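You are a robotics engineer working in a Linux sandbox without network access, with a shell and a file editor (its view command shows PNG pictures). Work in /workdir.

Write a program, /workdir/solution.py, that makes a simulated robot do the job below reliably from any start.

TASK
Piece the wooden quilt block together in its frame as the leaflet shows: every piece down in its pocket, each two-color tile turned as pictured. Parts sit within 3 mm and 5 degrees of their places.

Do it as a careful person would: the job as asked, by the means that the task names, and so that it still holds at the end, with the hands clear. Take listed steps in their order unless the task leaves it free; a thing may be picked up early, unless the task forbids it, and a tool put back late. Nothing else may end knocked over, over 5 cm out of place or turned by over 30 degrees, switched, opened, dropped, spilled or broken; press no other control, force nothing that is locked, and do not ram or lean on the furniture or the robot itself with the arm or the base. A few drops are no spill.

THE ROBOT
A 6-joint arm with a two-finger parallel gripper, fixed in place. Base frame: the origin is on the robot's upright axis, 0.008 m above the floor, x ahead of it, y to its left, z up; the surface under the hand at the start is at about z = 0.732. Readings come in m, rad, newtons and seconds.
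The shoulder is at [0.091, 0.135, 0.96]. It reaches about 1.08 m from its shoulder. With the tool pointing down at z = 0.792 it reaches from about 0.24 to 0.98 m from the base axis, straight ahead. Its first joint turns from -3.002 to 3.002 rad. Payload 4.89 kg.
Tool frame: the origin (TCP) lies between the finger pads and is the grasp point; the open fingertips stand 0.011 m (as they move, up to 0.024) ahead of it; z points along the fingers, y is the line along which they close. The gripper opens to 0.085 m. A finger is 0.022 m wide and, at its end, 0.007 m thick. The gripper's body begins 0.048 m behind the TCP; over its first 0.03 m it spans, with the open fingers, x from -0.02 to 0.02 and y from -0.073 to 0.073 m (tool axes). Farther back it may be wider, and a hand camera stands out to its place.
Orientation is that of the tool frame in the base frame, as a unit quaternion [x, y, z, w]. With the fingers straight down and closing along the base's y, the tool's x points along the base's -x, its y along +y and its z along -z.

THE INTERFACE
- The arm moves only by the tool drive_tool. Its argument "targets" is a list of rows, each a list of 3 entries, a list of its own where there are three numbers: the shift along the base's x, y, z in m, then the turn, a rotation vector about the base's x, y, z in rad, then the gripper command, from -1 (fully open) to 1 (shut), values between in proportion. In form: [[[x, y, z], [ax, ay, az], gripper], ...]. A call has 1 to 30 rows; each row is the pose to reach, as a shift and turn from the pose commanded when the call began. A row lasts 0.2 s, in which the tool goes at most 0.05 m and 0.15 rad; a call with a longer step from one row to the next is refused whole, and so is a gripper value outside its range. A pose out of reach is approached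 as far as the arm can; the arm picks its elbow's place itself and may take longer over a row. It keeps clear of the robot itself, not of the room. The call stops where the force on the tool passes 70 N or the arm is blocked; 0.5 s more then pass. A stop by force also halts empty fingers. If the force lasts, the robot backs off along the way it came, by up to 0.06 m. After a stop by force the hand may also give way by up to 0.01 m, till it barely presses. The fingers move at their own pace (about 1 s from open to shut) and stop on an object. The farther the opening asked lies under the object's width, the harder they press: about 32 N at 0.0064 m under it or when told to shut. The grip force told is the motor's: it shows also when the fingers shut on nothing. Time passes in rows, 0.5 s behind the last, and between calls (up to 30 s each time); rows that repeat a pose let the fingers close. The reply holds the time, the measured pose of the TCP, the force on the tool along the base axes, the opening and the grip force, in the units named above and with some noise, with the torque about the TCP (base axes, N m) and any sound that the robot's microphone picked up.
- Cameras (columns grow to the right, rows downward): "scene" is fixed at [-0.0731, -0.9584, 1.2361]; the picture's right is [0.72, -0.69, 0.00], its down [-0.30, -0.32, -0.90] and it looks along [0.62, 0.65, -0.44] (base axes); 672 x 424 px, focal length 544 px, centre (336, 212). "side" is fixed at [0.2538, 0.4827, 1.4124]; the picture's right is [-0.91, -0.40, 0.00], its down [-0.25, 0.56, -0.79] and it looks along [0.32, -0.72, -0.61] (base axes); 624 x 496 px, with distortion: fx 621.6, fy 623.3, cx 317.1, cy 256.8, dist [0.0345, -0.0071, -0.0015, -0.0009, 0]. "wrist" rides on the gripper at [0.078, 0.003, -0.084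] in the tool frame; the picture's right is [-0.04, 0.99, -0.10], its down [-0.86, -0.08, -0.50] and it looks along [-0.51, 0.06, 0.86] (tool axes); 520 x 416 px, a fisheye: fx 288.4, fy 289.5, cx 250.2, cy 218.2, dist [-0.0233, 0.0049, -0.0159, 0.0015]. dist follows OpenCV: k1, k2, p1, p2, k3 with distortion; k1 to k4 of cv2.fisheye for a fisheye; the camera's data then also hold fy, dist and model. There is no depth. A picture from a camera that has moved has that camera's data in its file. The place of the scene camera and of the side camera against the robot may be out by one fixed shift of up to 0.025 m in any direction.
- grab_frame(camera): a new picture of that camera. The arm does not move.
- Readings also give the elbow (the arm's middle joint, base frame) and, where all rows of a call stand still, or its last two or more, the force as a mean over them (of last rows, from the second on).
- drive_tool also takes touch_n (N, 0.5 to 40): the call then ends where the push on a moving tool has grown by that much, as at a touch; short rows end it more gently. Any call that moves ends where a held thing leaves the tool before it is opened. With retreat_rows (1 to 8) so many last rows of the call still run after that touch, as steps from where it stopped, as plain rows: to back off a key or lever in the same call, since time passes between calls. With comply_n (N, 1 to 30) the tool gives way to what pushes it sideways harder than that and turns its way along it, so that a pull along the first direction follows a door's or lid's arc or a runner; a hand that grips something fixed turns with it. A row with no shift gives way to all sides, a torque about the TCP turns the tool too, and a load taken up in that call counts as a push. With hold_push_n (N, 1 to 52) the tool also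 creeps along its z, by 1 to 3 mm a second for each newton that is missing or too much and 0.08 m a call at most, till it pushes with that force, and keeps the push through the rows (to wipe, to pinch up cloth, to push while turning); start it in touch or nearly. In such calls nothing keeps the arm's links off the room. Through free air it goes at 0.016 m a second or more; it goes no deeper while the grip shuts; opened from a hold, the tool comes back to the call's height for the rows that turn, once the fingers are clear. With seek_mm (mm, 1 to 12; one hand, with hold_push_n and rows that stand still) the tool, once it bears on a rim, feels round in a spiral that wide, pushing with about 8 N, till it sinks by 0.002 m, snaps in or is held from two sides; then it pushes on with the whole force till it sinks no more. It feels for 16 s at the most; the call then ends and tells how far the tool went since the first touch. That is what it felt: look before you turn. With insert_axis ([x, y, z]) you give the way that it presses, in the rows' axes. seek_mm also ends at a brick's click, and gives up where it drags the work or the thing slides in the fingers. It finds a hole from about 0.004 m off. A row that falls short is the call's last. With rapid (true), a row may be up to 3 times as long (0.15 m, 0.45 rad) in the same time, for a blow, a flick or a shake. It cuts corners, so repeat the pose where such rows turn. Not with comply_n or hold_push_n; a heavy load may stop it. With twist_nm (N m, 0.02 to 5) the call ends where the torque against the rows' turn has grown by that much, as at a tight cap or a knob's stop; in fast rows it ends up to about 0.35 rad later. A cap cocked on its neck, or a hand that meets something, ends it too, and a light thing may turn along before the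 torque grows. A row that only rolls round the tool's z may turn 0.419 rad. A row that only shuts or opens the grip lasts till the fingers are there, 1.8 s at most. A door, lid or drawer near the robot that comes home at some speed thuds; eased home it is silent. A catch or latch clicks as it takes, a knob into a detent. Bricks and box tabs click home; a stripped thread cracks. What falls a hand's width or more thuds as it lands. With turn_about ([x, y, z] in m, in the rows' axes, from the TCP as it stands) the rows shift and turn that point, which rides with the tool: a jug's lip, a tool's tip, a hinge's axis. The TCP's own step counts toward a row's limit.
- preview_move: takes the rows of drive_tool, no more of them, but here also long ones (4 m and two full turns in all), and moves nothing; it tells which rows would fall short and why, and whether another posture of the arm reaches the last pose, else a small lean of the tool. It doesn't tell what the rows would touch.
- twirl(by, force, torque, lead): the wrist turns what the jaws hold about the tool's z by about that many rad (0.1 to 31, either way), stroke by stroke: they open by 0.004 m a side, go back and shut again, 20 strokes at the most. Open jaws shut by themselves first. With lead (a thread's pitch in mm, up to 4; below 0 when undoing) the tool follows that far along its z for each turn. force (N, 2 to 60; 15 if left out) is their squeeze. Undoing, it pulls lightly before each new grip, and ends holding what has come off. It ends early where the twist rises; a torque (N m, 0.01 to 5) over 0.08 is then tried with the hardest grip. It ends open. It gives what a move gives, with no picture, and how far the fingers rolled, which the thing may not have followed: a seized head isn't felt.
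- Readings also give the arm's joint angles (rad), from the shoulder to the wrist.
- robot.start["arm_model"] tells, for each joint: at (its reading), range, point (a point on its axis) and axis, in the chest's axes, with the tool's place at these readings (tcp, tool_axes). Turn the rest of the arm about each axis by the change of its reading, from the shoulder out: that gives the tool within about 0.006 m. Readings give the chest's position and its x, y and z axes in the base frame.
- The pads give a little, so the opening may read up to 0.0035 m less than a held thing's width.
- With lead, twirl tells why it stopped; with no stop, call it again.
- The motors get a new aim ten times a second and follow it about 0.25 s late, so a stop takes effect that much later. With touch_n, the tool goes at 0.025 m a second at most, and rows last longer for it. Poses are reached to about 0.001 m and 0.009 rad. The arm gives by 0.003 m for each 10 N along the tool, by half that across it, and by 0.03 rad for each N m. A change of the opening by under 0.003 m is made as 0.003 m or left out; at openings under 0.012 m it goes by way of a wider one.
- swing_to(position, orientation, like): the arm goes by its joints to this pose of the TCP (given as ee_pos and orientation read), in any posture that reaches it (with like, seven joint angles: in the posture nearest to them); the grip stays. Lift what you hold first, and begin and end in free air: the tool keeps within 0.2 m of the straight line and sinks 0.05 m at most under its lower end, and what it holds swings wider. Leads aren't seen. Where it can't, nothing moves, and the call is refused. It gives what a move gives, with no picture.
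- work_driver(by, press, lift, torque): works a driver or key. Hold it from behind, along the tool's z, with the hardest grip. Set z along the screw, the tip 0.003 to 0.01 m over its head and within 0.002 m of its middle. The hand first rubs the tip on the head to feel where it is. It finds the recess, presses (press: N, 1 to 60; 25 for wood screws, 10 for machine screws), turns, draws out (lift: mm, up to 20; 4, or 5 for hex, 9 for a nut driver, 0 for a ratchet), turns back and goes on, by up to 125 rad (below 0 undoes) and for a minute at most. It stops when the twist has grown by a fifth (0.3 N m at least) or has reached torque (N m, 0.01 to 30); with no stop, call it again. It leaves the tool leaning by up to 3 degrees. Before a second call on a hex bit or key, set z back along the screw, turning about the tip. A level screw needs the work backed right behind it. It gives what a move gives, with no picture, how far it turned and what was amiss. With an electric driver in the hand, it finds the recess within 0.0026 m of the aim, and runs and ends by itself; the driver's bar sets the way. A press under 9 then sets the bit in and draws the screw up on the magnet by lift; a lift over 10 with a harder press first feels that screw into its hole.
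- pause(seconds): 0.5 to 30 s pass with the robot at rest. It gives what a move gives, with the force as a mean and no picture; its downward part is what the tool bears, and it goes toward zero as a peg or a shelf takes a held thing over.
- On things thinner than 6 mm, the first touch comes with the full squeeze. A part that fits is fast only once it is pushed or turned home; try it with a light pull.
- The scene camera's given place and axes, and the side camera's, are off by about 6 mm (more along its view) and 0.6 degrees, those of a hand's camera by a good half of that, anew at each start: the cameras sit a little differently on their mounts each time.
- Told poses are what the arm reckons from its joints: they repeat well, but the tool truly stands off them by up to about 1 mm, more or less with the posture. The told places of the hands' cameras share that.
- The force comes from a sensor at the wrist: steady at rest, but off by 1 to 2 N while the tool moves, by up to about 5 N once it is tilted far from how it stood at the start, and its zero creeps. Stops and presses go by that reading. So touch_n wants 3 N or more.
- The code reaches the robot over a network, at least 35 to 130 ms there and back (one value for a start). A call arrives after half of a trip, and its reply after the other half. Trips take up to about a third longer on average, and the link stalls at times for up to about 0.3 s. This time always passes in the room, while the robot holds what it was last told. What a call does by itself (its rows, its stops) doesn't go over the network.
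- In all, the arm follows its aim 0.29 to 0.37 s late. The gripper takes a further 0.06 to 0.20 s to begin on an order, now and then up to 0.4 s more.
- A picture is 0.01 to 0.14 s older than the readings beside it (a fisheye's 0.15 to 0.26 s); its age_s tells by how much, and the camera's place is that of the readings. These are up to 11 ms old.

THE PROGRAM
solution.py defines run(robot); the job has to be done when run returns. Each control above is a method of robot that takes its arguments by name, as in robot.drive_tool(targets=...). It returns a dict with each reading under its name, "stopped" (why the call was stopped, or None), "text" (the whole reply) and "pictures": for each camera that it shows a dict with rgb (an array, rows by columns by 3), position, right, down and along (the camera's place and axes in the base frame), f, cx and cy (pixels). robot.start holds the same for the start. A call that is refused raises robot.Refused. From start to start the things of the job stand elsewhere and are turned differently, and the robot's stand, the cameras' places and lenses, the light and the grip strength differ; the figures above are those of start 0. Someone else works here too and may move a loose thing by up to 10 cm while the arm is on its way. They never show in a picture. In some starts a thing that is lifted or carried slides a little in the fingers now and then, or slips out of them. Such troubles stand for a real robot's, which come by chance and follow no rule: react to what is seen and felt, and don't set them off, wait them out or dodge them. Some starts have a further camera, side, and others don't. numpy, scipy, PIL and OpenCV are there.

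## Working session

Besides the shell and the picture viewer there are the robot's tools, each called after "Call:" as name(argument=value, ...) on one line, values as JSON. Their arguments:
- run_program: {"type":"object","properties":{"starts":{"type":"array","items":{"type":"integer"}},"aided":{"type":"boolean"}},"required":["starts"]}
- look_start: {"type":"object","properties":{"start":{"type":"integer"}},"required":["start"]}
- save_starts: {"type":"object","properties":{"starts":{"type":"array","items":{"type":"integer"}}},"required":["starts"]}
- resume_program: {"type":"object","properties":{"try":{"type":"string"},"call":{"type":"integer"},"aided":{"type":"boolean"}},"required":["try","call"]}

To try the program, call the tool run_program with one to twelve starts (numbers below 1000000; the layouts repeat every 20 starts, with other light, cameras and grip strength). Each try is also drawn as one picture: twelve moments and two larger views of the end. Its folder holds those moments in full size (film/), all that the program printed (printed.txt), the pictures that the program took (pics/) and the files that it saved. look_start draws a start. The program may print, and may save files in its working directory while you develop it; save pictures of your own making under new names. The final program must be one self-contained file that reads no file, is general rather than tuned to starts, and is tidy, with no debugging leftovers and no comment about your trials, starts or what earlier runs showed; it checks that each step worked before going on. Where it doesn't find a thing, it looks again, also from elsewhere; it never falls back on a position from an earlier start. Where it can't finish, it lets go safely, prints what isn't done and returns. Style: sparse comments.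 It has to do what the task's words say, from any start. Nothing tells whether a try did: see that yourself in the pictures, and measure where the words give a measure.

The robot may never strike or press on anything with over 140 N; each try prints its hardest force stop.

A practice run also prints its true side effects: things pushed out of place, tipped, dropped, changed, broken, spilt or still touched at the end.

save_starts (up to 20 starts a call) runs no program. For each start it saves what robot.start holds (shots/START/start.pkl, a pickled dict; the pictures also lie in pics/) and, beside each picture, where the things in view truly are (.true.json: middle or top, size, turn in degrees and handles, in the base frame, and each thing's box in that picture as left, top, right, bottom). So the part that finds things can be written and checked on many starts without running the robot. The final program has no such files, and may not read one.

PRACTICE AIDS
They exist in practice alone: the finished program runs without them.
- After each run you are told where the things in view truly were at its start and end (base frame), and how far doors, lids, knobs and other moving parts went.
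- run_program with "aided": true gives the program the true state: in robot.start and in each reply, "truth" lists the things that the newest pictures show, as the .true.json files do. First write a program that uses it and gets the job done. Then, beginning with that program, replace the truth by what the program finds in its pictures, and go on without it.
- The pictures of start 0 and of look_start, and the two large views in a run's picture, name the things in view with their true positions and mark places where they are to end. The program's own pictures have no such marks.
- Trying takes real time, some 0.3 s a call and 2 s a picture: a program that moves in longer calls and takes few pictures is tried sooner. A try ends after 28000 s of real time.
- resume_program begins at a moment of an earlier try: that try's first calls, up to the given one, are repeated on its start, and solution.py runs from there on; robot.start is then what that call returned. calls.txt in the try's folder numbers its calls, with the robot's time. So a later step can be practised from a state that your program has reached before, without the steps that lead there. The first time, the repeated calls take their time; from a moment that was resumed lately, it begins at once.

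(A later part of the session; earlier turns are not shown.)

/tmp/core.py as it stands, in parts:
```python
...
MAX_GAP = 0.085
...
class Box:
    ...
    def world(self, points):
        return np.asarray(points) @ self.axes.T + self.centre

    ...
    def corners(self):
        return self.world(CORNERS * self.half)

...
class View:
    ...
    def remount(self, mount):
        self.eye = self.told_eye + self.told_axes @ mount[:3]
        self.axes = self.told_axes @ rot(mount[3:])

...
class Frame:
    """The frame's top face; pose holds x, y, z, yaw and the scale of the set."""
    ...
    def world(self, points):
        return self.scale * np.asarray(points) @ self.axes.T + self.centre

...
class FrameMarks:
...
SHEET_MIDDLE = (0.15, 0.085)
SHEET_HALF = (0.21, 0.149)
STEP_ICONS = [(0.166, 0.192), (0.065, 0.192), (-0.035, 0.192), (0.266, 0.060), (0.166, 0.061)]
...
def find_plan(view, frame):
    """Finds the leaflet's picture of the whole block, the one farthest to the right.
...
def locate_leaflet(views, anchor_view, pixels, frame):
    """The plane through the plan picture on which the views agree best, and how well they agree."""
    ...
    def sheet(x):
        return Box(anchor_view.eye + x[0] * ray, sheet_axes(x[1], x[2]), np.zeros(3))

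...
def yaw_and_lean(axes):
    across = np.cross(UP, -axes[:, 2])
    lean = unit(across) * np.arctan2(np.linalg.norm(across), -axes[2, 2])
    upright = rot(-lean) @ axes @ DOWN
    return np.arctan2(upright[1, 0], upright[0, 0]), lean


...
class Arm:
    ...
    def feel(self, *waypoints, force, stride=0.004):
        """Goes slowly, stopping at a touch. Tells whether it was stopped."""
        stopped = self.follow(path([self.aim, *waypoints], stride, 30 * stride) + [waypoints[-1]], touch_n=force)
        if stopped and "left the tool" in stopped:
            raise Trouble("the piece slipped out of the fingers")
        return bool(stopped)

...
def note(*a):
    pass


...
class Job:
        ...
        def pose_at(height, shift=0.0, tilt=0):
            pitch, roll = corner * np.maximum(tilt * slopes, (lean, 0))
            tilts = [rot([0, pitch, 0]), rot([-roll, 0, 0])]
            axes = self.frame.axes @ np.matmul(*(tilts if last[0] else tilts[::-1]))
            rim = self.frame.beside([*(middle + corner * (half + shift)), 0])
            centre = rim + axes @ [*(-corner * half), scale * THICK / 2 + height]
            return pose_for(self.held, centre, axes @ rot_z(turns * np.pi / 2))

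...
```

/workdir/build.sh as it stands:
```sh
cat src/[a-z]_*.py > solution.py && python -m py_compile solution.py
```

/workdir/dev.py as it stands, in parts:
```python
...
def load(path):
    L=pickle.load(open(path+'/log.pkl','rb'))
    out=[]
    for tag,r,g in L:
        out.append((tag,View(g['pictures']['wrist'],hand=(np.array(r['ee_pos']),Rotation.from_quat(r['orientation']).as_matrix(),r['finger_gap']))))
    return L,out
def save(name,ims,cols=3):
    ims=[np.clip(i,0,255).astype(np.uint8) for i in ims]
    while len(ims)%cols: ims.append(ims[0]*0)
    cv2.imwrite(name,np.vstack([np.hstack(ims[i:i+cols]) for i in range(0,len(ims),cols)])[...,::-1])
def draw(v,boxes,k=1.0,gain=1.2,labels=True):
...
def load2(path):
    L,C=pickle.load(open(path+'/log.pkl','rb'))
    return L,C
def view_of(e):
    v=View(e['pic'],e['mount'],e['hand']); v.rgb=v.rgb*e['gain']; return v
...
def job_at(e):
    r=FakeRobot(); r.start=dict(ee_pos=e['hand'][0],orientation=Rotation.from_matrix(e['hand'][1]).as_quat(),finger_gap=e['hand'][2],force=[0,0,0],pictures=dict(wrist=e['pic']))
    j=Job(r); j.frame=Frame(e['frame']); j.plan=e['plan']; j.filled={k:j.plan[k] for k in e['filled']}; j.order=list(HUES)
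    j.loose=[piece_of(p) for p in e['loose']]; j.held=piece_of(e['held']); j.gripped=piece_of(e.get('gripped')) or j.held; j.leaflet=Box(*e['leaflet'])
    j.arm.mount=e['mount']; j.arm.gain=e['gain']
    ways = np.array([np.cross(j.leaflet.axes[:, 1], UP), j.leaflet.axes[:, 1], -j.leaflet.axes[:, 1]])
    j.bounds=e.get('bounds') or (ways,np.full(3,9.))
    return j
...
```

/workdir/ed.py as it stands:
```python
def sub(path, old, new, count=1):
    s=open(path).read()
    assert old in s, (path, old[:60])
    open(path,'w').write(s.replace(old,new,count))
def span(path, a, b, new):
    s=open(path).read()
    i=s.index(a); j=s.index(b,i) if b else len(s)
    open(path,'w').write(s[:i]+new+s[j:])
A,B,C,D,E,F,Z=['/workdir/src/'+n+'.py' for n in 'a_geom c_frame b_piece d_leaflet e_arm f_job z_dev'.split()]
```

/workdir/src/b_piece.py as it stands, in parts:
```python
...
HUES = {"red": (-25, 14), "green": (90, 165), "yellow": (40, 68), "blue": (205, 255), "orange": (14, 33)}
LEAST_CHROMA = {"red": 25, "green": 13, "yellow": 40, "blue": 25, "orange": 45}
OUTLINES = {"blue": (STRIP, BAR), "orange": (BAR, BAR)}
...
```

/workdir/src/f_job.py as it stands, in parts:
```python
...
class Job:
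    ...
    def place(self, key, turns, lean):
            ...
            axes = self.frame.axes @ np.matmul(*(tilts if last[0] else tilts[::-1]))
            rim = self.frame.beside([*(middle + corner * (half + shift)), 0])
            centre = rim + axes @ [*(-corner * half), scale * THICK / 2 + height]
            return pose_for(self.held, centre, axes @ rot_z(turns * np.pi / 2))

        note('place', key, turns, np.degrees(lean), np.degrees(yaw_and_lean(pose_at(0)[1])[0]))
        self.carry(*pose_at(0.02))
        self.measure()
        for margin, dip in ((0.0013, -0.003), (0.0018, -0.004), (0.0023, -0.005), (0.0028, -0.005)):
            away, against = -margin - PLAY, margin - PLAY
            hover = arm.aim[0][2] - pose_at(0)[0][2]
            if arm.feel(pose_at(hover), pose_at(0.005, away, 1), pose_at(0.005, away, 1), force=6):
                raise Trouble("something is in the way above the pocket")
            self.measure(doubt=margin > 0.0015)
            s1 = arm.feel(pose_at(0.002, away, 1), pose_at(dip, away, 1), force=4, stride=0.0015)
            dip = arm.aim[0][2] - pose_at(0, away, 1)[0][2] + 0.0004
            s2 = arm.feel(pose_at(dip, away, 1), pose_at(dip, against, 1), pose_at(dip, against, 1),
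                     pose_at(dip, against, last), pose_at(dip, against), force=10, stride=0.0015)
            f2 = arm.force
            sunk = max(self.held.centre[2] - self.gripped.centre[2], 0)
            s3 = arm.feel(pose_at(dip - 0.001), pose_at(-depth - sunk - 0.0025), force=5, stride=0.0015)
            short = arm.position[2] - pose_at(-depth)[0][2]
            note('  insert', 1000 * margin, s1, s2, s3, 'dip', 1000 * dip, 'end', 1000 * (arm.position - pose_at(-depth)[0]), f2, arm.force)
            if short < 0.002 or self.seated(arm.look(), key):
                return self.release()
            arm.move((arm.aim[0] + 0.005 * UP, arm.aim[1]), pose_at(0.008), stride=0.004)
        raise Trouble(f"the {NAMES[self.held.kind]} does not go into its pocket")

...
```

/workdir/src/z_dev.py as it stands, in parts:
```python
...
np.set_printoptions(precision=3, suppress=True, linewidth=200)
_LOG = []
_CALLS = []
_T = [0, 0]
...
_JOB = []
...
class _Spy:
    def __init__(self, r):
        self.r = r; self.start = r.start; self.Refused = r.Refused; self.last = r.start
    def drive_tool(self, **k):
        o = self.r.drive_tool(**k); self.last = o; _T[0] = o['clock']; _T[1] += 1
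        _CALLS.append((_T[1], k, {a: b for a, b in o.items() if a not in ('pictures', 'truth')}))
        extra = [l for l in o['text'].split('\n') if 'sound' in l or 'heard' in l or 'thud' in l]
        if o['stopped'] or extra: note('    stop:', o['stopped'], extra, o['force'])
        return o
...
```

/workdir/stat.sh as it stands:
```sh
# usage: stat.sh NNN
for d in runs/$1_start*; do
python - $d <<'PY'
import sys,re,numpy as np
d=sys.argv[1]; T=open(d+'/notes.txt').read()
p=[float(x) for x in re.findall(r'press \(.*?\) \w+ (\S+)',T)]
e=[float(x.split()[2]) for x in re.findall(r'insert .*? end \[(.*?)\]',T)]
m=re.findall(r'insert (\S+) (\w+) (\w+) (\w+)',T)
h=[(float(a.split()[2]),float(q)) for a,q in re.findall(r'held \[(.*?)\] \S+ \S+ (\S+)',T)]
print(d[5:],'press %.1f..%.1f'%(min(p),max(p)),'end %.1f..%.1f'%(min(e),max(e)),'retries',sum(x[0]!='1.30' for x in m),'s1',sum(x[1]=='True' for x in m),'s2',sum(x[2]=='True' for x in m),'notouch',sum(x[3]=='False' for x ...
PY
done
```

View /tmp/a.png

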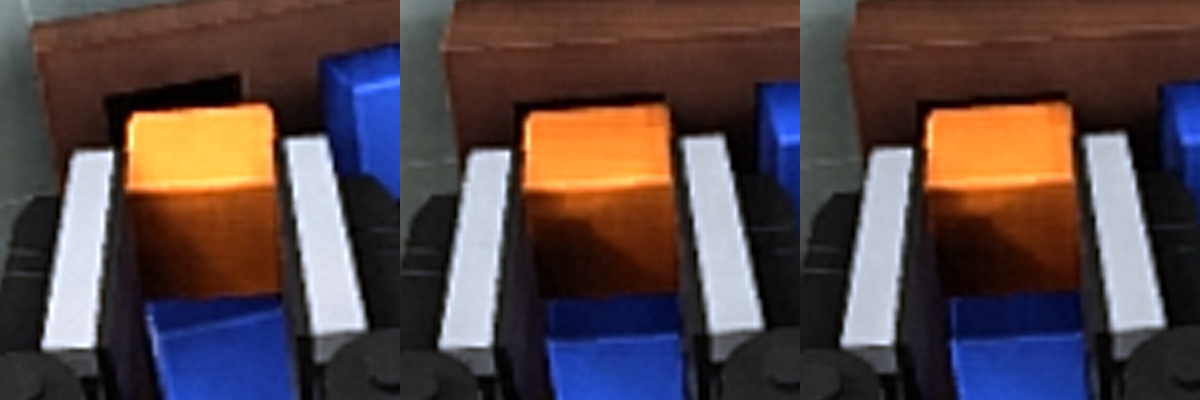

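```bash
cd /workdir && cat > /tmp/e.py <<'EOF'
from ed import *
sub(C,'"orange": 45}','"orange": 62}')
sub(F,"((0.0013, -0.003), (0.0018, -0.004), (0.0023, -0.005), (0.0028, -0.005))","((0.0015, -0.003), (0.0021, -0.004), (0.0026, -0.005), (0.003, -0.005))")
sub(F,"doubt=margin > 0.0015","doubt=margin > 0.002")
sub(F,'''            sunk = max(self.held.centre[2] - self.gripped.centre[2], 0)
''','')
sub(F,'''            s1 = arm.feel(pose_at(0.002, away, 1), pose_at(dip, away, 1),''','''            sunk = max(self.held.centre[2] - self.gripped.centre[2], 0)
            s1 = arm.feel(pose_at(0.002, away, 1), pose_at(dip - sunk, away, 1),''')
sub(F,"if short < 0.002 or","if short < 0.003 or")
sub(Z,'''        o = self.r.drive_tool(**k); self.last''','''        j = _JOB[-1]; rows = k['targets']
        if _DROP and j.held and len(rows) > 6 and k.get('touch_n') in (None, 6) and self.rng.random() < (_DROP if 'touch_n' not in k else _DROP / 4):
            r = int(self.rng.integers(2, len(rows) - 1)); g = 1 - 2 * (j.arm.gap + 0.004) / MAX_GAP
            rows = [[a, b, g if i >= r - 1 else c] for i, (a, b, c) in enumerate(rows[:r + 2])]
            self.r.drive_tool(targets=rows); _T[1] += 2
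            o = dict(self.r.drive_tool(targets=[[[0, 0, 0.02], [0, 0, 0], g]] * 2 + [[[0, 0, 0.02], [0, 0, 0], 1]]), stopped='INJECTED the held thing left the tool')
            note('    stop:', o['stopped'], r)
            return o
        o = self.r.drive_tool(**k); self.last''')
sub(Z,"self.last = r.start\n","self.last = r.start\n        self.rng = np.random.default_rng(int(np.sum(r.start['pictures']['wrist']['rgb'], dtype=np.int64)))\n")
sub(Z,"_LOG = []","_DROP = 0.27\n_LOG = []")
EOF
PYTHONPATH=/workdir python /tmp/e.py && sh build.sh && sed -i "s/'1.30'/'1.50'/" stat.sh
```

```text
(no output)
```

Call:
run_program(starts=[20,23,25,32,36,39,28,31], aided=true)

```text
start 20: the program ran to its end; ended at 729 s after 427 calls; force stops 0; side effects: none; picture: runs/009_start20/film.png
truly, at the start (base frame, m): quilt frame middle [0.586, -0.259, 0.748], turned -97.0 degrees; yellow middle tile middle [0.446, 0.065, 0.748], turned -29.0 degrees; green and cream tile middle [0.462, -0.033, 0.748], turned -107.0 degrees; red and cream tile middle [0.637, 0.033, 0.748], turned -177.0 degrees; blue border strip middle [0.549, -0.429, 0.748], turned -8.0 degrees; orange corner block middle [0.429, -0.45, 0.748], turned -140.0 degrees; green and cream tile middle [0.548, -0.084, 0.748], turned 13.0 degrees; red and cream tile middle [0.572, 0.093, 0.748], turned 58.0 degrees; blue border strip middle [0.513, -0.553, 0.748], turned 31.0 degrees; orange corner block middle [0.432, -0.381, 0.748], turned -111.0 degrees; green and cream tile middle [0.532, -0.001, 0.748], turned -157.0 degrees; red and cream tile middle [0.726, 0.126, 0.747], turned 101.0 degrees; blue border strip middle [0.612, -0.551, 0.748], turned 93.0 degrees; orange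 corner block middle [0.453, -0.482, 0.748], turned 139.0 degrees; green and cream tile middle [0.668, -0.095, 0.748], turned -23.0 degrees; red and cream tile middle [0.72, 0.014, 0.748], turned 145.0 degrees
truly, at the end (base frame, m): quilt frame middle [0.585, -0.259, 0.748], turned -97.0 degrees; yellow middle tile middle [0.586, -0.258, 0.76], turned -7.0 degrees; green and cream tile middle [0.578, -0.314, 0.76], turned 173.0 degrees; red and cream tile middle [0.636, -0.322, 0.76], turned -97.0 degrees; blue border strip middle [0.573, -0.359, 0.76], turned -7.0 degrees; orange corner block middle [0.429, -0.45, 0.748], turned -140.0 degrees; green and cream tile middle [0.592, -0.202, 0.76], turned -7.0 degrees; red and cream tile middle [0.536, -0.195, 0.76], turned 84.0 degrees; blue border strip middle [0.597, -0.159, 0.763], turned -7.0 degrees; orange corner block middle [0.432, -0.381, 0.748], turned -111.0 degrees; green and cream tile middle [0.529, -0.252, 0.76], turned 84.0 degrees; red and cream tile middle [0.648, -0.209, 0.76], turned -7.0 degrees; blue border strip middle [0.612, -0.551, 0.748], turned 93.0 degrees; orange corner block middle [0.453, -0.482, 0.748], turned 139.0 degrees; green and cream tile middle [0.642, -0.266, 0.76], turned -97.0 degrees; red and cream tile middle [0.523, -0.308, 0.76], turned 173.0 degrees
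Trying again: the piece slipped out of the fingers
Trying again: the piece slipped out of the fingers
Trying again: the fingers met something beside the strip
Trying again: the fingers met something beside the strip
Trying again: the fingers met something beside the strip
Trying again: the fingers met something beside the strip
Trying again: the fingers met something beside the strip
Trying again: the fingers met something beside the strip
Trying again: the fingers met something beside the strip
Trying again: the fingers met something beside the strip
Stopped: the fingers met something beside the strip
Not done: still to be placed are 3 x strip, 4 x corner block.

start 23: the program ran to its end; ended at 255 s after 164 calls; force stops 10, the hardest at 282 N; side effects: none; picture: runs/009_start23/film.png
truly, at the start (base frame, m): quilt frame middle [0.647, -0.146, 0.749], turned -98.0 degrees; yellow middle tile middle [0.481, 0.135, 0.747], turned -172.0 degrees; green and cream tile middle [0.633, 0.222, 0.749], turned 149.0 degrees; red and cream tile middle [0.498, 0.21, 0.749], turned -39.0 degrees; blue border strip middle [0.572, -0.395, 0.749], turned 82.0 degrees; orange corner block middle [0.539, -0.349, 0.749], turned -96.0 degrees; green and cream tile middle [0.59, 0.054, 0.749], turned -146.0 degrees; red and cream tile middle [0.625, 0.156, 0.749], turned -41.0 degrees; blue border strip middle [0.61, -0.412, 0.749], turned 80.0 degrees; orange corner block middle [0.486, -0.188, 0.749], turned -138.0 degrees; green and cream tile middle [0.861, 0.135, 0.741], turned 65.0 degrees; red and cream tile middle [0.781, 0.27, 0.746], turned -29.0 degrees; blue border strip middle [0.681, -0.408, 0.749], turned 83.0 degrees; orange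 corner block middle [0.496, -0.444, 0.749], turned -109.0 degrees; green and cream tile middle [0.568, 0.24, 0.749], turned 177.0 degrees; red and cream tile middle [0.511, 0.056, 0.749], turned 103.0 degrees
truly, at the end (base frame, m): quilt frame middle [0.647, -0.147, 0.749], turned -97.0 degrees; yellow middle tile middle [0.647, -0.147, 0.761], turned -97.0 degrees; green and cream tile middle [0.633, 0.222, 0.749], turned 149.0 degrees; red and cream tile middle [0.498, 0.21, 0.749], turned -39.0 degrees; blue border strip middle [0.572, -0.395, 0.749], turned 82.0 degrees; orange corner block middle [0.539, -0.349, 0.749], turned -96.0 degrees; green and cream tile middle [0.586, 0.059, 0.749], turned -145.0 degrees; red and cream tile middle [0.625, 0.156, 0.749], turned -41.0 degrees; blue border strip middle [0.61, -0.412, 0.749], turned 80.0 degrees; orange corner block middle [0.486, -0.188, 0.749], turned -138.0 degrees; green and cream tile middle [0.861, 0.135, 0.741], turned 65.0 degrees; red and cream tile middle [0.781, 0.27, 0.746], turned -29.0 degrees; blue border strip middle [0.681, -0.408, 0.749], turned 83.0 degrees; orange corner block middle [0.496, -0.444, 0.749], turned -109.0 degrees; green and cream tile middle [0.568, 0.24, 0.749], turned 177.0 degrees; red and cream tile middle [0.511, 0.055, 0.749], turned 103.0 degrees
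Trying again: the piece slipped out of the fingers
Trying again: a move stopped in row 15: the force on the tool passed its limit at 155 N (the readings are from after the stop); the commanded pose is now the measured one
Trying again: a move stopped in row 14: the force on the tool passed its limit at 262 N (the readings are from after the stop); the commanded pose is now the measured one
Trying again: a move stopped in row 14: the force on the tool passed its limit at 202 N (the readings are from after the stop); the commanded pose is now the measured one
Trying again: a move stopped in row 14: the force on the tool passed its limit at 147 N (the readings are from after the stop); the commanded pose is now the measured one
Trying again: a move stopped in row 14: the force on the tool passed its limit at 282 N (the readings are from after the stop); the commanded pose is now the measured one
Trying again: a move stopped in row 14: the force on the tool passed its limit at 137 N (the readings are from after the stop); the commanded pose is now the measured one
Trying again: a move stopped in row 14: the force on the tool passed its limit at 274 N (the readings are from after the stop); the commanded pose is now the measured one
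Trying again: a move stopped in row 14: the force on the tool passed its limit at 259 N (the readings are from after the stop); the commanded pose is now the measured one
Trying again: a move stopped in row 14: the force on the tool passed its limit at 206 N (the readings are from after the stop); the commanded pose is now the measured one
Stopped: a move stopped in row 14: the force on the tool passed its limit at 206 N (the readings are from after the stop); the commanded pose is now the measured one
Not done: still to be placed are 4 x red tile, 4 x green tile, 4 x strip, 4 x corner block.

start 25: the program ran to its end; ended at 1145 s after 645 calls; force stops 0; side effects: none; picture: runs/009_start25/film.png
truly, at the start (base frame, m): quilt frame middle [0.613, -0.252, 0.753], turned 88.0 degrees; yellow middle tile middle [0.538, -0.049, 0.753], turned 5.0 degrees; green and cream tile middle [0.613, 0.004, 0.753], turned 178.0 degrees; red and cream tile middle [0.616, 0.137, 0.745], turned 125.0 degrees; blue border strip middle [0.535, -0.535, 0.753], turned 80.0 degrees; orange corner block middle [0.733, -0.416, 0.753], turned 61.0 degrees; green and cream tile middle [0.518, 0.129, 0.749], turned -53.0 degrees; red and cream tile middle [0.601, -0.088, 0.753], turned 81.0 degrees; blue border strip middle [0.579, -0.552, 0.753], turned -97.0 degrees; orange corner block middle [0.618, -0.406, 0.753], turned -169.0 degrees; green and cream tile middle [0.802, -0.014, 0.749], turned -71.0 degrees; red and cream tile middle [0.69, 0.011, 0.753], turned -138.0 degrees; blue border strip middle [0.641, -0.518, 0.753], turned -101.0 degrees; orange corner block middle [0.477, -0.494, 0.753], turned -150.0 degrees; green and cream tile middle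 [0.695, 0.093, 0.753], turned -94.0 degrees; red and cream tile middle [0.7, -0.09, 0.753], turned 78.0 degrees
truly, at the end (base frame, m): quilt frame middle [0.613, -0.252, 0.753], turned 88.0 degrees; yellow middle tile middle [0.613, -0.253, 0.765], turned -2.0 degrees; green and cream tile middle [0.61, -0.313, 0.765], turned 178.0 degrees; red and cream tile middle [0.553, -0.189, 0.765], turned 89.0 degrees; blue border strip middle [0.723, -0.255, 0.765], turned 88.0 degrees; orange corner block middle [0.499, -0.358, 0.765], turned 88.0 degrees; green and cream tile middle [0.615, -0.191, 0.765], turned -2.0 degrees; red and cream tile middle [0.55, -0.312, 0.765], turned 178.0 degrees; blue border strip middle [0.503, -0.249, 0.766], turned 88.0 degrees; orange corner block middle [0.719, -0.365, 0.765], turned -92.0 degrees; green and cream tile middle [0.552, -0.25, 0.765], turned 88.0 degrees; red and cream tile middle [0.672, -0.316, 0.765], turned -92.0 degrees; blue border strip middle [0.616, -0.142, 0.765], turned 178.0 degrees; orange corner block middle [0.506, -0.138, 0.765], turned 178.0 degrees; green and cream tile middle [0.673, -0.255, 0.765], turned -92.0 degrees; red and cream tile middle [0.676, -0.193, 0.765], turned -2.0 degrees
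Trying again: the piece slipped out of the fingers
Trying again: the piece slipped out of the fingers
Trying again: the piece slipped out of the fingers
Trying again: the piece slipped out of the fingers
Trying again: the piece slipped out of the fingers
Trying again: the piece slipped out of the fingers
Trying again: the piece slipped out of the fingers
Trying again: the piece slipped out of the fingers
Trying again: the piece slipped out of the fingers
Trying again: the piece slipped out of the fingers
Trying again: the piece slipped out of the fingers
Trying again: the piece slipped out of the fingers
Trying again: the piece slipped out of the fingers
The quilt block is complete.

start 32: the program ran to its end; ended at 1121 s after 635 calls; force stops 0; side effects: plaque strip1 on the floor; picture: runs/009_start32/film.png
truly, at the start (base frame, m): quilt frame middle [0.654, -0.281, 0.753], turned -93.0 degrees; yellow middle tile middle [0.688, 0.125, 0.745], turned -172.0 degrees; green and cream tile middle [0.509, 0.081, 0.753], turned 80.0 degrees; red and cream tile middle [0.6, 0.13, 0.745], turned 22.0 degrees; blue border strip middle [0.559, -0.535, 0.753], turned 75.0 degrees; orange corner block middle [0.515, -0.515, 0.753], turned -128.0 degrees; green and cream tile middle [0.628, 0.023, 0.753], turned 74.0 degrees; red and cream tile middle [0.731, 0.017, 0.753], turned 60.0 degrees; blue border strip middle [0.627, -0.512, 0.753], turned -77.0 degrees; orange corner block middle [0.73, -0.438, 0.753], turned -174.0 degrees; green and cream tile middle [0.796, 0.113, 0.749], turned -131.0 degrees; red and cream tile middle [0.528, -0.013, 0.753], turned -122.0 degrees; blue border strip middle [0.684, -0.528, 0.753], turned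 91.0 degrees; orange corner block middle [0.506, -0.448, 0.753], turned 56.0 degrees; green and cream tile middle [0.602, -0.101, 0.753], turned 150.0 degrees; red and cream tile middle [0.494, -0.133, 0.753], turned -52.0 degrees
truly, at the end (base frame, m): quilt frame middle [0.653, -0.282, 0.753], turned -93.0 degrees; yellow middle tile middle [0.653, -0.281, 0.765], turned 87.0 degrees; green and cream tile middle [0.594, -0.279, 0.765], turned 87.0 degrees; red and cream tile middle [0.709, -0.343, 0.765], turned -93.0 degrees; blue border strip middle [0.647, -0.387, 0.765], turned -3.0 degrees; orange corner block middle [0.554, -0.171, 0.765], turned -93.0 degrees; green and cream tile middle [0.657, -0.224, 0.765], turned -3.0 degrees; red and cream tile middle [0.598, -0.22, 0.765], turned 87.0 degrees; blue border strip middle [-0.408, -0.457, 0.006], turned 19.0 degrees; orange corner block middle [0.765, -0.183, 0.765], turned -93.0 degrees; green and cream tile middle [0.65, -0.34, 0.765], turned 177.0 degrees; red and cream tile middle [0.592, -0.336, 0.765], turned 177.0 degrees; blue border strip middle [0.548, -0.276, 0.765], turned -93.0 degrees; orange corner block middle [0.542, -0.381, 0.765], turned 87.0 degrees; green and cream tile middle [0.712, -0.285, 0.765], turned -93.0 degrees; red and cream tile middle [0.715, -0.226, 0.765], turned -3.0 degrees
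Trying again: the piece slipped out of the fingers
Trying again: the piece slipped out of the fingers
Trying again: the piece slipped out of the fingers
Trying again: the piece slipped out of the fingers
Trying again: the piece slipped out of the fingers
Trying again: the piece slipped out of the fingers
Trying again: the piece slipped out of the fingers
Trying again: the piece slipped out of the fingers
Trying again: the piece slipped out of the fingers
Trying again: the piece slipped out of the fingers
Trying again: the piece slipped out of the fingers
Not done: still to be placed are 1 x strip.

start 36: the program ran to its end; ended at 1138 s after 685 calls; force stops 0; side effects: plaque stone2 on the floor; picture: runs/009_start36/film.png
truly, at the start (base frame, m): quilt frame middle [0.5, -0.254, 0.763], turned -95.0 degrees; yellow middle tile middle [0.566, 0.05, 0.763], turned 52.0 degrees; red and cream tile middle [0.629, 0.016, 0.763], turned -40.0 degrees; green and cream tile middle [0.507, 0.016, 0.763], turned 20.0 degrees; blue border strip middle [0.342, -0.466, 0.763], turned -49.0 degrees; orange corner block middle [0.331, -0.316, 0.763], turned -56.0 degrees; red and cream tile middle [0.486, -0.052, 0.763], turned 84.0 degrees; green and cream tile middle [0.363, -0.081, 0.763], turned 110.0 degrees; blue border strip middle [0.452, -0.514, 0.763], turned -116.0 degrees; orange corner block middle [0.385, -0.404, 0.763], turned -9.0 degrees; red and cream tile middle [0.357, 0.12, 0.763], turned -176.0 degrees; green and cream tile middle [0.383, 0.036, 0.763], turned 149.0 degrees; blue border strip middle [0.507, -0.538, 0.763], turned 77.0 degrees; orange corner block middle [0.334, -0.352, 0.763], turned 103.0 degrees;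 red and cream tile middle [0.349, -0.162, 0.763], turned -90.0 degrees; green and cream tile middle [0.508, 0.154, 0.761], turned -19.0 degrees
truly, at the end (base frame, m): quilt frame middle [0.5, -0.254, 0.763], turned -95.0 degrees; yellow middle tile middle [0.5, -0.254, 0.775], turned 85.0 degrees; red and cream tile middle [0.506, -0.194, 0.775], turned -5.0 degrees; green and cream tile middle [0.566, -0.199, 0.775], turned -5.0 degrees; blue border strip middle [0.509, -0.146, 0.775], turned -5.0 degrees; orange corner block middle [0.618, -0.156, 0.775], turned -5.0 degrees; red and cream tile middle [0.44, -0.248, 0.775], turned 85.0 degrees; green and cream tile middle [0.555, -0.32, 0.775], turned -95.0 degrees; blue border strip middle [0.391, -0.244, 0.775], turned -95.0 degrees; orange corner block middle [0.381, -0.353, 0.775], turned -5.0 degrees; red and cream tile middle [0.494, -0.314, 0.775], turned 175.0 degrees; green and cream tile middle [0.434, -0.309, 0.775], turned 175.0 degrees; blue border strip middle [0.49, -0.362, 0.775], turned 175.0 degrees; orange corner block middle [0.71, -0.263, 0.016], turned -81.0 degrees; red and cream tile middle [0.56, -0.26, 0.775], turned -95.0 degrees; green and cream tile middle [0.445, -0.188, 0.775], turned 85.0 degrees
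Trying again: the piece slipped out of the fingers
Trying again: the piece slipped out of the fingers
Trying again: the piece slipped out of the fingers
Trying again: the piece slipped out of the fingers
Trying again: the piece slipped out of the fingers
Trying again: the piece slipped out of the fingers
Trying again: the piece slipped out of the fingers
Trying again: the piece slipped out of the fingers
Trying again: the piece slipped out of the fingers
Trying again: the fingers met something beside the corner block
Trying again: the piece slipped out of the fingers
Trying again: the fingers met something beside the corner block
Trying again: the fingers met something beside the corner block
Trying again: the piece slipped out of the fingers
Not done: still to be placed are 1 x corner block.

start 39: the program ran to its end; ended at 1006 s after 571 calls; force stops 0; side effects: none; picture: runs/009_start39/film.png
truly, at the start (base frame, m): quilt frame middle [0.548, -0.191, 0.748], turned -84.0 degrees; yellow middle tile middle [0.501, 0.151, 0.748], turned 94.0 degrees; green and cream tile middle [0.351, 0.089, 0.748], turned -118.0 degrees; red and cream tile middle [0.44, 0.027, 0.748], turned 1.0 degrees; blue border strip middle [0.491, -0.455, 0.748], turned 94.0 degrees; orange corner block middle [0.439, -0.389, 0.748], turned 3.0 degrees; green and cream tile middle [0.356, 0.206, 0.745], turned 0.0 degrees; red and cream tile middle [0.534, 0.0, 0.748], turned 5.0 degrees; blue border strip middle [0.534, -0.45, 0.748], turned 87.0 degrees; orange corner block middle [0.589, -0.363, 0.748], turned 88.0 degrees; green and cream tile middle [0.722, 0.114, 0.74], turned 19.0 degrees; red and cream tile middle [0.426, 0.154, 0.748], turned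 -67.0 degrees; blue border strip middle [0.604, -0.468, 0.748], turned 93.0 degrees; orange corner block middle [0.406, -0.34, 0.748], turned 105.0 degrees; green and cream tile middle [0.516, 0.218, 0.745], turned -120.0 degrees; red and cream tile middle [0.641, 0.161, 0.748], turned 131.0 degrees
truly, at the end (base frame, m): quilt frame middle [0.548, -0.19, 0.748], turned -84.0 degrees; yellow middle tile middle [0.548, -0.191, 0.76], turned 96.0 degrees; green and cream tile middle [0.604, -0.183, 0.76], turned -84.0 degrees; red and cream tile middle [0.598, -0.126, 0.76], turned 6.0 degrees; blue border strip middle [0.446, -0.202, 0.76], turned 96.0 degrees; orange corner block middle [0.609, -0.081, 0.779], turned 85.0 degrees; green and cream tile middle [0.491, -0.197, 0.76], turned 96.0 degrees; red and cream tile middle [0.485, -0.139, 0.76], turned 97.0 degrees; blue border strip middle [0.537, -0.088, 0.76], turned 7.0 degrees; orange corner block middle [0.589, -0.363, 0.748], turned 88.0 degrees; green and cream tile middle [0.542, -0.134, 0.76], turned 6.0 degrees; red and cream tile middle [0.611, -0.24, 0.76], turned -84.0 degrees; blue border strip middle [0.56, -0.292, 0.76], turned -173.0 degrees; orange corner block middle [0.406, -0.34, 0.748], turned 105.0 degrees; green and cream tile middle [0.555, -0.247, 0.76], turned -174.0 degrees; red and cream tile middle [0.498, -0.254, 0.76], turned -174.0 degrees
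Trying again: the piece slipped out of the fingers
Trying again: the piece slipped out of the fingers
Trying again: the piece slipped out of the fingers
Trying again: the piece slipped out of the fingers
Trying again: the piece slipped out of the fingers
Trying again: the piece slipped out of the fingers
Trying again: the piece slipped out of the fingers
Trying again: the piece slipped out of the fingers
Trying again: the corner block is not where it was
Trying again: the corner block is not where it was
Trying again: the corner block is not where it was
Trying again: the corner block is not where it was
Trying again: the corner block is not where it was
Trying again: the corner block is not where it was
Trying again: the piece slipped out of the fingers
Stopped: the piece slipped out of the fingers
Not done: still to be placed are 3 x corner block.

start 28: the program ran to its end; ended at 922 s after 520 calls; force stops 0; side effects: none; picture: runs/009_start28/film.png
truly, at the start (base frame, m): quilt frame middle [0.564, -0.192, 0.754], turned -94.0 degrees; yellow middle tile middle [0.531, 0.224, 0.746], turned 30.0 degrees; green and cream tile middle [0.454, 0.028, 0.754], turned -170.0 degrees; red and cream tile middle [0.367, 0.153, 0.754], turned 76.0 degrees; blue border strip middle [0.525, -0.455, 0.754], turned -108.0 degrees; orange corner block middle [0.45, -0.338, 0.754], turned -144.0 degrees; green and cream tile middle [0.579, 0.088, 0.754], turned -49.0 degrees; red and cream tile middle [0.626, -0.024, 0.754], turned -89.0 degrees; blue border strip middle [0.591, -0.412, 0.754], turned -88.0 degrees; orange corner block middle [0.466, -0.439, 0.754], turned -139.0 degrees; green and cream tile middle [0.522, -0.026, 0.754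], turned 100.0 degrees; red and cream tile middle [0.664, 0.09, 0.754], turned 36.0 degrees; blue border strip middle [0.658, -0.429, 0.754], turned 98.0 degrees; orange corner block middle [0.487, -0.343, 0.754], turned 12.0 degrees; green and cream tile middle [0.473, 0.137, 0.754], turned 85.0 degrees; red and cream tile middle [0.453, 0.219, 0.746], turned 99.0 degrees
truly, at the end (base frame, m): quilt frame middle [0.563, -0.193, 0.754], turned -94.0 degrees; yellow middle tile middle [0.564, -0.192, 0.765], turned -94.0 degrees; green and cream tile middle [0.56, -0.248, 0.765], turned 176.0 degrees; red and cream tile middle [0.504, -0.245, 0.765], turned 176.0 degrees; blue border strip middle [0.663, -0.199, 0.765], turned 86.0 degrees; orange corner block middle [0.671, -0.099, 0.765], turned 176.0 degrees; green and cream tile middle [0.619, -0.196, 0.765], turned -94.0 degrees; red and cream tile middle [0.616, -0.252, 0.765], turned -94.0 degrees; blue border strip middle [0.463, -0.186, 0.765], turned 86.0 degrees; orange corner block middle [0.457, -0.286, 0.765], turned 176.0 degrees; green and cream tile middle [0.508, -0.189, 0.765], turned 86.0 degrees; red and cream tile middle [0.511, -0.133, 0.765], turned 86.0 degrees; blue border strip middle [0.57, -0.092, 0.765], turned 176.0 degrees; orange corner block middle [0.658, -0.299, 0.765], turned -4.0 degrees; green and cream tile middle [0.567, -0.137, 0.765], turned -4.0 degrees; red and cream tile middle [0.623, -0.14, 0.765], turned -4.0 degrees
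Trying again: the piece slipped out of the fingers
Trying again: the piece slipped out of the fingers
Trying again: the piece slipped out of the fingers
Trying again: the piece slipped out of the fingers
Trying again: the piece slipped out of the fingers
Trying again: the fingers met something beside the strip
Trying again: the piece slipped out of the fingers
The quilt block is complete.

start 31: the program ran to its end; ended at 193 s after 79 calls; force stops 0; side effects: none; picture: runs/009_start31/film.png
truly, at the start (base frame, m): quilt frame middle [0.56, -0.152, 0.762], turned -79.0 degrees; yellow middle tile middle [0.529, 0.014, 0.762], turned 157.0 degrees; green and cream tile middle [0.494, 0.207, 0.762], turned -117.0 degrees; red and cream tile middle [0.401, 0.194, 0.762], turned -174.0 degrees; blue border strip middle [0.495, -0.418, 0.762], turned 96.0 degrees; orange corner block middle [0.43, -0.349, 0.762], turned -71.0 degrees; green and cream tile middle [0.632, 0.079, 0.762], turned -77.0 degrees; red and cream tile middle [0.498, 0.08, 0.762], turned -115.0 degrees; blue border strip middle [0.554, -0.419, 0.762], turned 84.0 degrees; orange corner block middle [0.453, -0.38, 0.762], turned 10.0 degrees; green and cream tile middle [0.72, 0.173, 0.76], turned -38.0 degrees; red and cream tile middle [0.594, 0.158, 0.762], turned 148.0 degrees; blue border strip middle [0.617, -0.412, 0.762], turned 74.0 degrees; orange corner block middle [0.62, -0.316, 0.762], turned -143.0 degrees; green and cream tile middle [0.419, 0.082, 0.762], turned -93.0 degrees; red and cream tile middle [0.398, -0.057, 0.762], turned -119.0 degrees
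truly, at the end (base frame, m): quilt frame middle [0.56, -0.152, 0.762], turned -79.0 degrees; yellow middle tile middle [0.529, 0.014, 0.762], turned 157.0 degrees; green and cream tile middle [0.494, 0.207, 0.762], turned -117.0 degrees; red and cream tile middle [0.401, 0.194, 0.762], turned -174.0 degrees; blue border strip middle [0.495, -0.418, 0.762], turned 96.0 degrees; orange corner block middle [0.43, -0.349, 0.762], turned -71.0 degrees; green and cream tile middle [0.632, 0.079, 0.762], turned -77.0 degrees; red and cream tile middle [0.498, 0.08, 0.762], turned -115.0 degrees; blue border strip middle [0.554, -0.419, 0.762], turned 84.0 degrees; orange corner block middle [0.453, -0.38, 0.762], turned 10.0 degrees; green and cream tile middle [0.72, 0.173, 0.76], turned -38.0 degrees; red and cream tile middle [0.594, 0.158, 0.762], turned 148.0 degrees; blue border strip middle [0.617, -0.412, 0.762], turned 74.0 degrees; orange corner block middle [0.62, -0.316, 0.762], turned -143.0 degrees; green and cream tile middle [0.419, 0.082, 0.762], turned -93.0 degrees; red and cream tile middle [0.398, -0.057, 0.762], turned -119.0 degrees
Looking again: the leaflet cannot be read
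Looking again: the leaflet cannot be read
Stopped: the leaflet cannot be read
Not done: no piece has been placed.
```

```bash
cd /workdir && cat > n.sh <<'EOF'
grep -v "seated\|  frame \|stop: stopped in row .*changed" runs/$1/notes.txt | cut -c1-${2:-150}
EOF
sh n.sh 009_start23 | head -42; sh n.sh 009_start31 | head -22
```

```text
   5 c2 v0 frame 2.10 0.97 [ 0.645 -0.143  0.76  -0.129  0.981]
  24 c14 v6 calibrated [ 0.647 -0.146  0.758 -0.129  0.988] [-0.005  0.001  0.    -0.     0.002  0.001] [0.982 0.992 0.992 0.961 0.972 0.985 0.975]
  30 c16 v7 leaflet r0g3r3g0g2r1g1r2
  34 c18 v8 leaflet r0g3r3g0g2r1g1r2
  34 c18 v8 sheet [ 0.168 -0.128  0.04 ] 0.97 ['yellow', 'green', 'red', 'blue', 'orange']
  41 c20 v9 survey (-0.05, -0.24, 0.18) [1, 4, 4, 0, 0]
  46 c22 v10 survey (-0.05, 0.0, 0.2) [0, 3, 2, 0, 0]
  49 c24 v11 survey (-0.05, 0.22, 0.18) [0, 0, 1, 0, 0]
  52 c26 v12 survey (-0.07, 0.36, 0.18) [0, 0, 0, 0, 0]
  52 c26 v12 loose r1.00 r1.00 r0.92 r0.85 g0.98 g0.97 g0.94 g0.87 y0.98 b1.00 b1.00 b0.93 b0.92 o1.00 o1.00 o1.00 o0.99
  55 c28 v13 pick yellow [0.482 0.134 0.746] [-0.174  0.979  0.21 ] 0.99
  59 c31 v14   gauge 1.52 15.96 0.98 0.57
  59 c31 v14   exact z -0.88 tilt 15.96 0.98 yaw 7.86 swing -0.00 risk 0.00 cost 0.21
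  65 c33 v14   gap 43.60 43.45 off [-0.356  0.105  0.395] [ 0.4 -0.5  0.4]
  65 c33 v14 place (0, 0) 0 0.00 -7.37
  65 c35 v14     stop: INJECTED the held thing left the tool 13
  65 c35 v14 TROUBLE the piece slipped out of the fingers
  75 c40 v16 refind 0.99 [ 0.647 -0.147  0.758 -0.126  0.988]
  82 c46 v19 inspect 0 nnn nnn nnn nnn nnn nnn ?nn nnn nnn nnn nnn ?nn ?nn nnn nnn ?nn nnn
  86 c48 v20 pick yellow [0.606 0.018 0.756] [-0.67 -0.82  1.61] 1.00
  90 c51 v21   gauge -7.00 33.39 1.00 0.31
  90 c51 v21   exact z 9.52 tilt 33.39 1.00 yaw -85.43 swing 0.17 risk 0.43 cost 1.15
  96 c53 v21   gap 43.60 43.45 off [ 0.072 -0.315  0.216] [ 0.7  0.  -0.2]
  96 c53 v21 place (0, 0) 2 0.00 -7.25
 100 c55 v22   held [ 0.001  0.125 -0.141] 0.00 1.00 1.00
 102 c57 v23   held [-0.036  0.064 -0.329] 0.00 1.00 1.00
 110 c60 v23   insert 1.50 False False True dip -2.55 end [ 0.021 -0.099  0.7  ] [2.5 0.2 0.8] [ 0.1 -0.6  0.6]
 119 c65 v24   press (0, 0) True 0.74 0.00 0.00
 126 c67 v24     stop: stopped in row 15: the force on the tool passed its limit at 155 N (the readings are from after the stop); the commanded pose i
 126 c67 v24 TROUBLE a move stopped in row 15: the force on the tool passed its limit at 155 N (the readings are from after the stop); the commanded p
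 132 c72 v26 refind 0.98 [ 0.647 -0.147  0.758 -0.126  0.988]
 138 c78 v29 inspect 1 nnn nnn nnn nnn yyy nnn ?nn nnn nnn nnn nnn ?nn ?nn nnn nnn ?nn nnn
 141 c79 v29     stop: stopped in row 14: the force on the tool passed its limit at 262 N (the readings are from after the stop); the commanded pose i
 141 c79 v29 TROUBLE a move stopped in row 14: the force on the tool passed its limit at 262 N (the readings are from after the stop); the commanded p
 148 c84 v31 refind 0.98 [ 0.647 -0.147  0.758 -0.125  0.988]
 154 c90 v34 inspect 1 nnn nnn nnn nnn yyy nnn ?nn nnn nnn nnn nnn ?nn ?nn nnn nnn ?nn nnn
 157 c91 v34     stop: stopped in row 14: the force on the tool passed its limit at 202 N (the readings are from after the stop); the commanded pose i
 157 c91 v34 TROUBLE a move stopped in row 14: the force on the tool passed its limit at 202 N (the readings are from after the stop); the commanded p
 164 c96 v36 refind 0.98 [ 0.647 -0.147  0.758 -0.125  0.988]
 169 c102 v39 inspect 1 nnn nnn nnn nnn yyy nnn ?nn nnn nnn nnn nnn ?nn ?nn nnn nnn ?nn nnn
 173 c103 v39     stop: stopped in row 14: the force on the tool passed its limit at 147 N (the readings are from after the stop); the commanded pose 
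 173 c103 v39 TROUBLE a move stopped in row 14: the force on the tool passed its limit at 147 N (the readings are from after the stop); the commanded 
   4 c2 v0 frame 1.99 0.97 [ 0.559 -0.156  0.761  0.198  0.968]
  24 c14 v6 calibrated [ 0.559 -0.152  0.77   0.201  0.954] [ 0.     0.001 -0.003 -0.008  0.007 -0.002] [0.971 0.953 0.942 0.94  0.84  0.902 0.905]
  29 c16 v7 leaflet r0g3r3g0g2r1g1r2
  32 c18 v8 leaflet r0g3r3g0g2r1g1r2
  32 c18 v8 sheet [ 0.139 -0.187  0.041] 0.95 None
  38 c20 v9 leaflet r0g3r3g0g2r1g1r2
  38 c20 v9 sheet [ 0.14  -0.188  0.04 ] 0.96 None
  45 c22 v10 leaflet r0g3r3g0g2r1g1r2
  45 c22 v10 sheet [ 0.141 -0.187  0.041] 0.96 None
  52 c24 v11 leaflet r0g3r3g0g2r1g1r2
  52 c24 v11 sheet [ 0.141 -0.187  0.04 ] 0.95 None
  60 c26 v12 leaflet r0g3r3g0g2r1g1r2
  60 c26 v12 sheet [ 0.141 -0.187  0.04 ] 0.95 None
  72 c28 v13 frame 2.16 0.97 [ 0.564 -0.153  0.761  0.201  0.985]
  90 c40 v19 calibrated [ 0.559 -0.152  0.77   0.201  0.951] [-0.     0.001 -0.002 -0.006  0.008 -0.002] [0.981 0.965 0.926 0.929 0.88  0.855 0.9  ]
  96 c42 v20 leaflet r0g3r3g0g2r1g1r2
  99 c44 v21 leaflet r0g3r3g0g2r1g1r2
  99 c44 v21 sheet [ 0.139 -0.187  0.041] 0.95 None
 104 c46 v22 leaflet r0g3r3g0g2r1g1r2
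 104 c46 v22 sheet [ 0.14  -0.187  0.041] 0.96 None
 109 c48 v23 leaflet r0g3r3g0g2r1g1r2
 109 c48 v23 sheet [ 0.142 -0.188  0.04 ] 0.96 None
```

View /workdir/runs/009_start23/film.png

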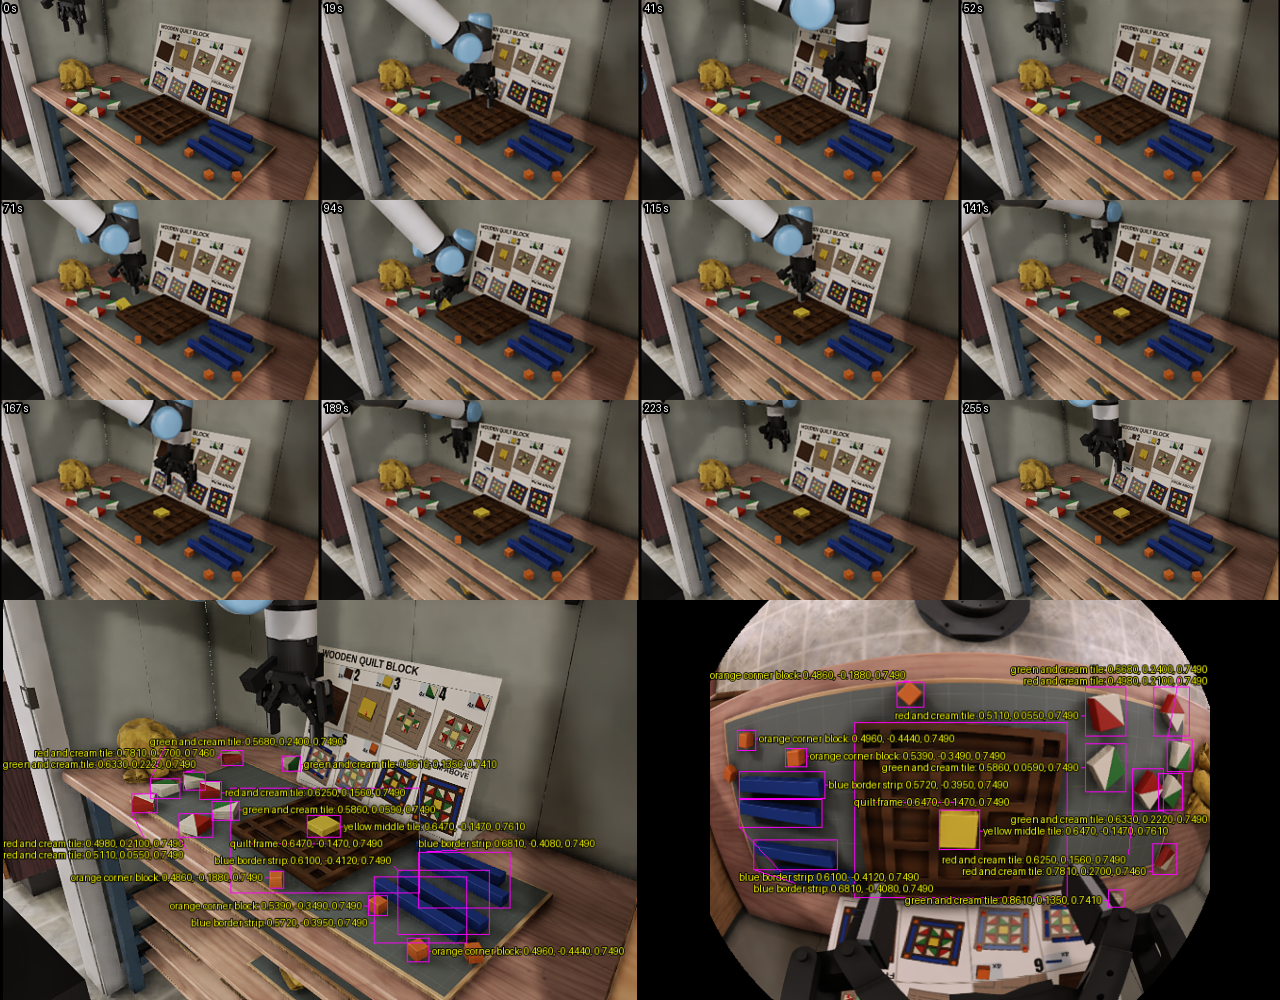

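```bash
cd /workdir && cat > t19.py <<'EOF'
from dev import *
L,C=load2('runs/009_start23')
j=job_at(L[24]); print('leaflet',j.leaflet.centre,j.leaflet.axes.round(3).tolist(),'\n',j.leaflet.corners()[[2,3,6,7]])
prev=None
for n,k,o in C:
    if o['stopped'] and 'limit' in o['stopped'] and n<110:
        P=np.array([np.add(prev['ee_pos'],r[0]) for r in k['targets']])
        print(n,'end',o['ee_pos'],o['force'],np.degrees(yaw_and_lean(Rotation.from_quat(o['orientation']).as_matrix())[0]).round(),o['text'].split('joint angles')[1][:90])
        if n<70: print(np.c_[P,[r[1][2] for r in k['targets']]][8:])
    prev=o
ims=[]
for i in (7,11,12):
    ims.append(draw(view_of(L[i]),[j.leaflet]+j.loose))
S=pickle.load(open('shots/23/start.pkl','rb'))
print(S['pictures'].keys(), S['arm_model'])
L2,_=load2('runs/009_start31')
fr=Frame(L2[8]['frame']); vs=[view_of(e) for e in L2[:13]]
for v in vs[:8]: v.remount(L2[8]['mount']); v.rgb=v.rgb*L2[8]['gain']
px=find_plan(vs[8],fr); sheet,a=locate_leaflet([vs[2]]+vs[6:9],vs[8],px,fr); print(sheet.axes)
for i in (7,8,10):
    ims.append(draw(vs[i],[Box(sheet.world((0,*ic)),sheet.axes,(0,.013,.011)) for ic in STEP_ICONS]+[Box(sheet.world((0,*SHEET_MIDDLE)),sheet.axes,(0,*SHEET_HALF))])[::-1,::-1])
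save('/tmp/a.png',ims,3)
EOF
python t19.py; ls runs/009_start23/film
```

```text
leaflet [ 0.8525 -0.1469  0.873 ] [[0.97, 0.044, 0.237], [-0.042, 0.999, -0.01], [-0.238, 0.0, 0.971]] 
 [[0.7971 0.0657 0.7354]
 [0.8679 0.0626 1.0248]
 [0.8554 0.0631 0.7211]
 [0.9261 0.06   1.0106]]
67 end [0.8777, 0.1873, 0.8426] [-1.7, -0.3, 0.6] -24.0 : [0.065, 0.979, 0.0, 0.885, 1.864, 1.573, 0.478]
elbow: [0.4109, 0.03, 1.1971]
joints all
[[ 0.7226  0.194   0.8428 -0.2832]
 [ 0.765   0.1921  0.8428 -0.2832]
 [ 0.8075  0.1903  0.8428 -0.2832]
 [ 0.8499  0.1884  0.8428 -0.2832]
 [ 0.8923  0.1866  0.8428 -0.2832]
 [ 0.8923  0.1866  0.8428 -0.2832]
 [ 0.8923  0.1866  0.8428 -0.2832]]
79 end [0.8773, 0.1858, 0.8433] [-1.8, 0.2, 0.8] -25.0 : [0.063, 0.977, 0.0, 0.883, 1.859, 1.569, 0.492]
elbow: [0.4111, 0.0291, 1.198]
joints al
91 end [0.877, 0.185, 0.8431] [-3.2, -0.6, -1.3] -25.0 : [0.063, 0.979, 0.0, 0.881, 1.855, 1.571, 0.492]
elbow: [0.4111, 0.029, 1.197]
joints all
103 end [0.8771, 0.1857, 0.8439] [0.4, 0.4, -0.2] -24.0 : [0.066, 0.979, 0.0, 0.878, 1.852, 1.58, 0.49]
elbow: [0.412, 0.0299, 1.1968]
joints allo
dict_keys(['scene', 'wrist', 'side']) {'at': [0.08604, 0.01955, 0.0, 1.82474, 1.84464, 1.57062, 0.08639], 'range': [[-2.96706, 2.96706], [-1.65806, 1.95477], [0.0, 0.0], [0.03491, 2.86234], [-1.15192, 4.76475], [-2.96706, 2.96706], [-3.05433, 3.05433]], 'point': [[0.06, 0.0, 0.0], [0.0481, 0.1375, 0.0], [0.0481, 0.1375, 0.0], [0.0677, 0.0077, 0.4249], [0.4437, 0.0401, 0.3191], [0.4328, 0.1667, 0.3191], [0.5325, 0.1753, 0.2191]], 'axis': [[0.0, 0.0, 1.0], [-0.086, 0.9963, 0.0], [0.0, 0.0, 0.0], [-0.086, 0.9963, 0.0], [0.086, -0.9963, 0.0], [-0.9963, -0.086, -0.0004], [0.0004, 0.0002, -1.0]], 'slides': [False, False, False, False, False, False, False], 'tcp': [0.5325, 0.1753, 0.0771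], 'tool_axes': [[-1.0, 0.0003, -0.0004], [0.0003, 1.0, 0.0002], [0.0004, 0.0002, -1.0]]}
[[ 0.961   0.0091  0.2763]
 [-0.0087  1.     -0.0025]
 [-0.2764  0.      0.9611]]
00_0s.png
01_19s.png
02_41s.png
03_52s.png
04_71s.png
05_94s.png
06_115s.png
07_141s.png
08_167s.png
09_189s.png
10_223s.png
11_255s.png
```

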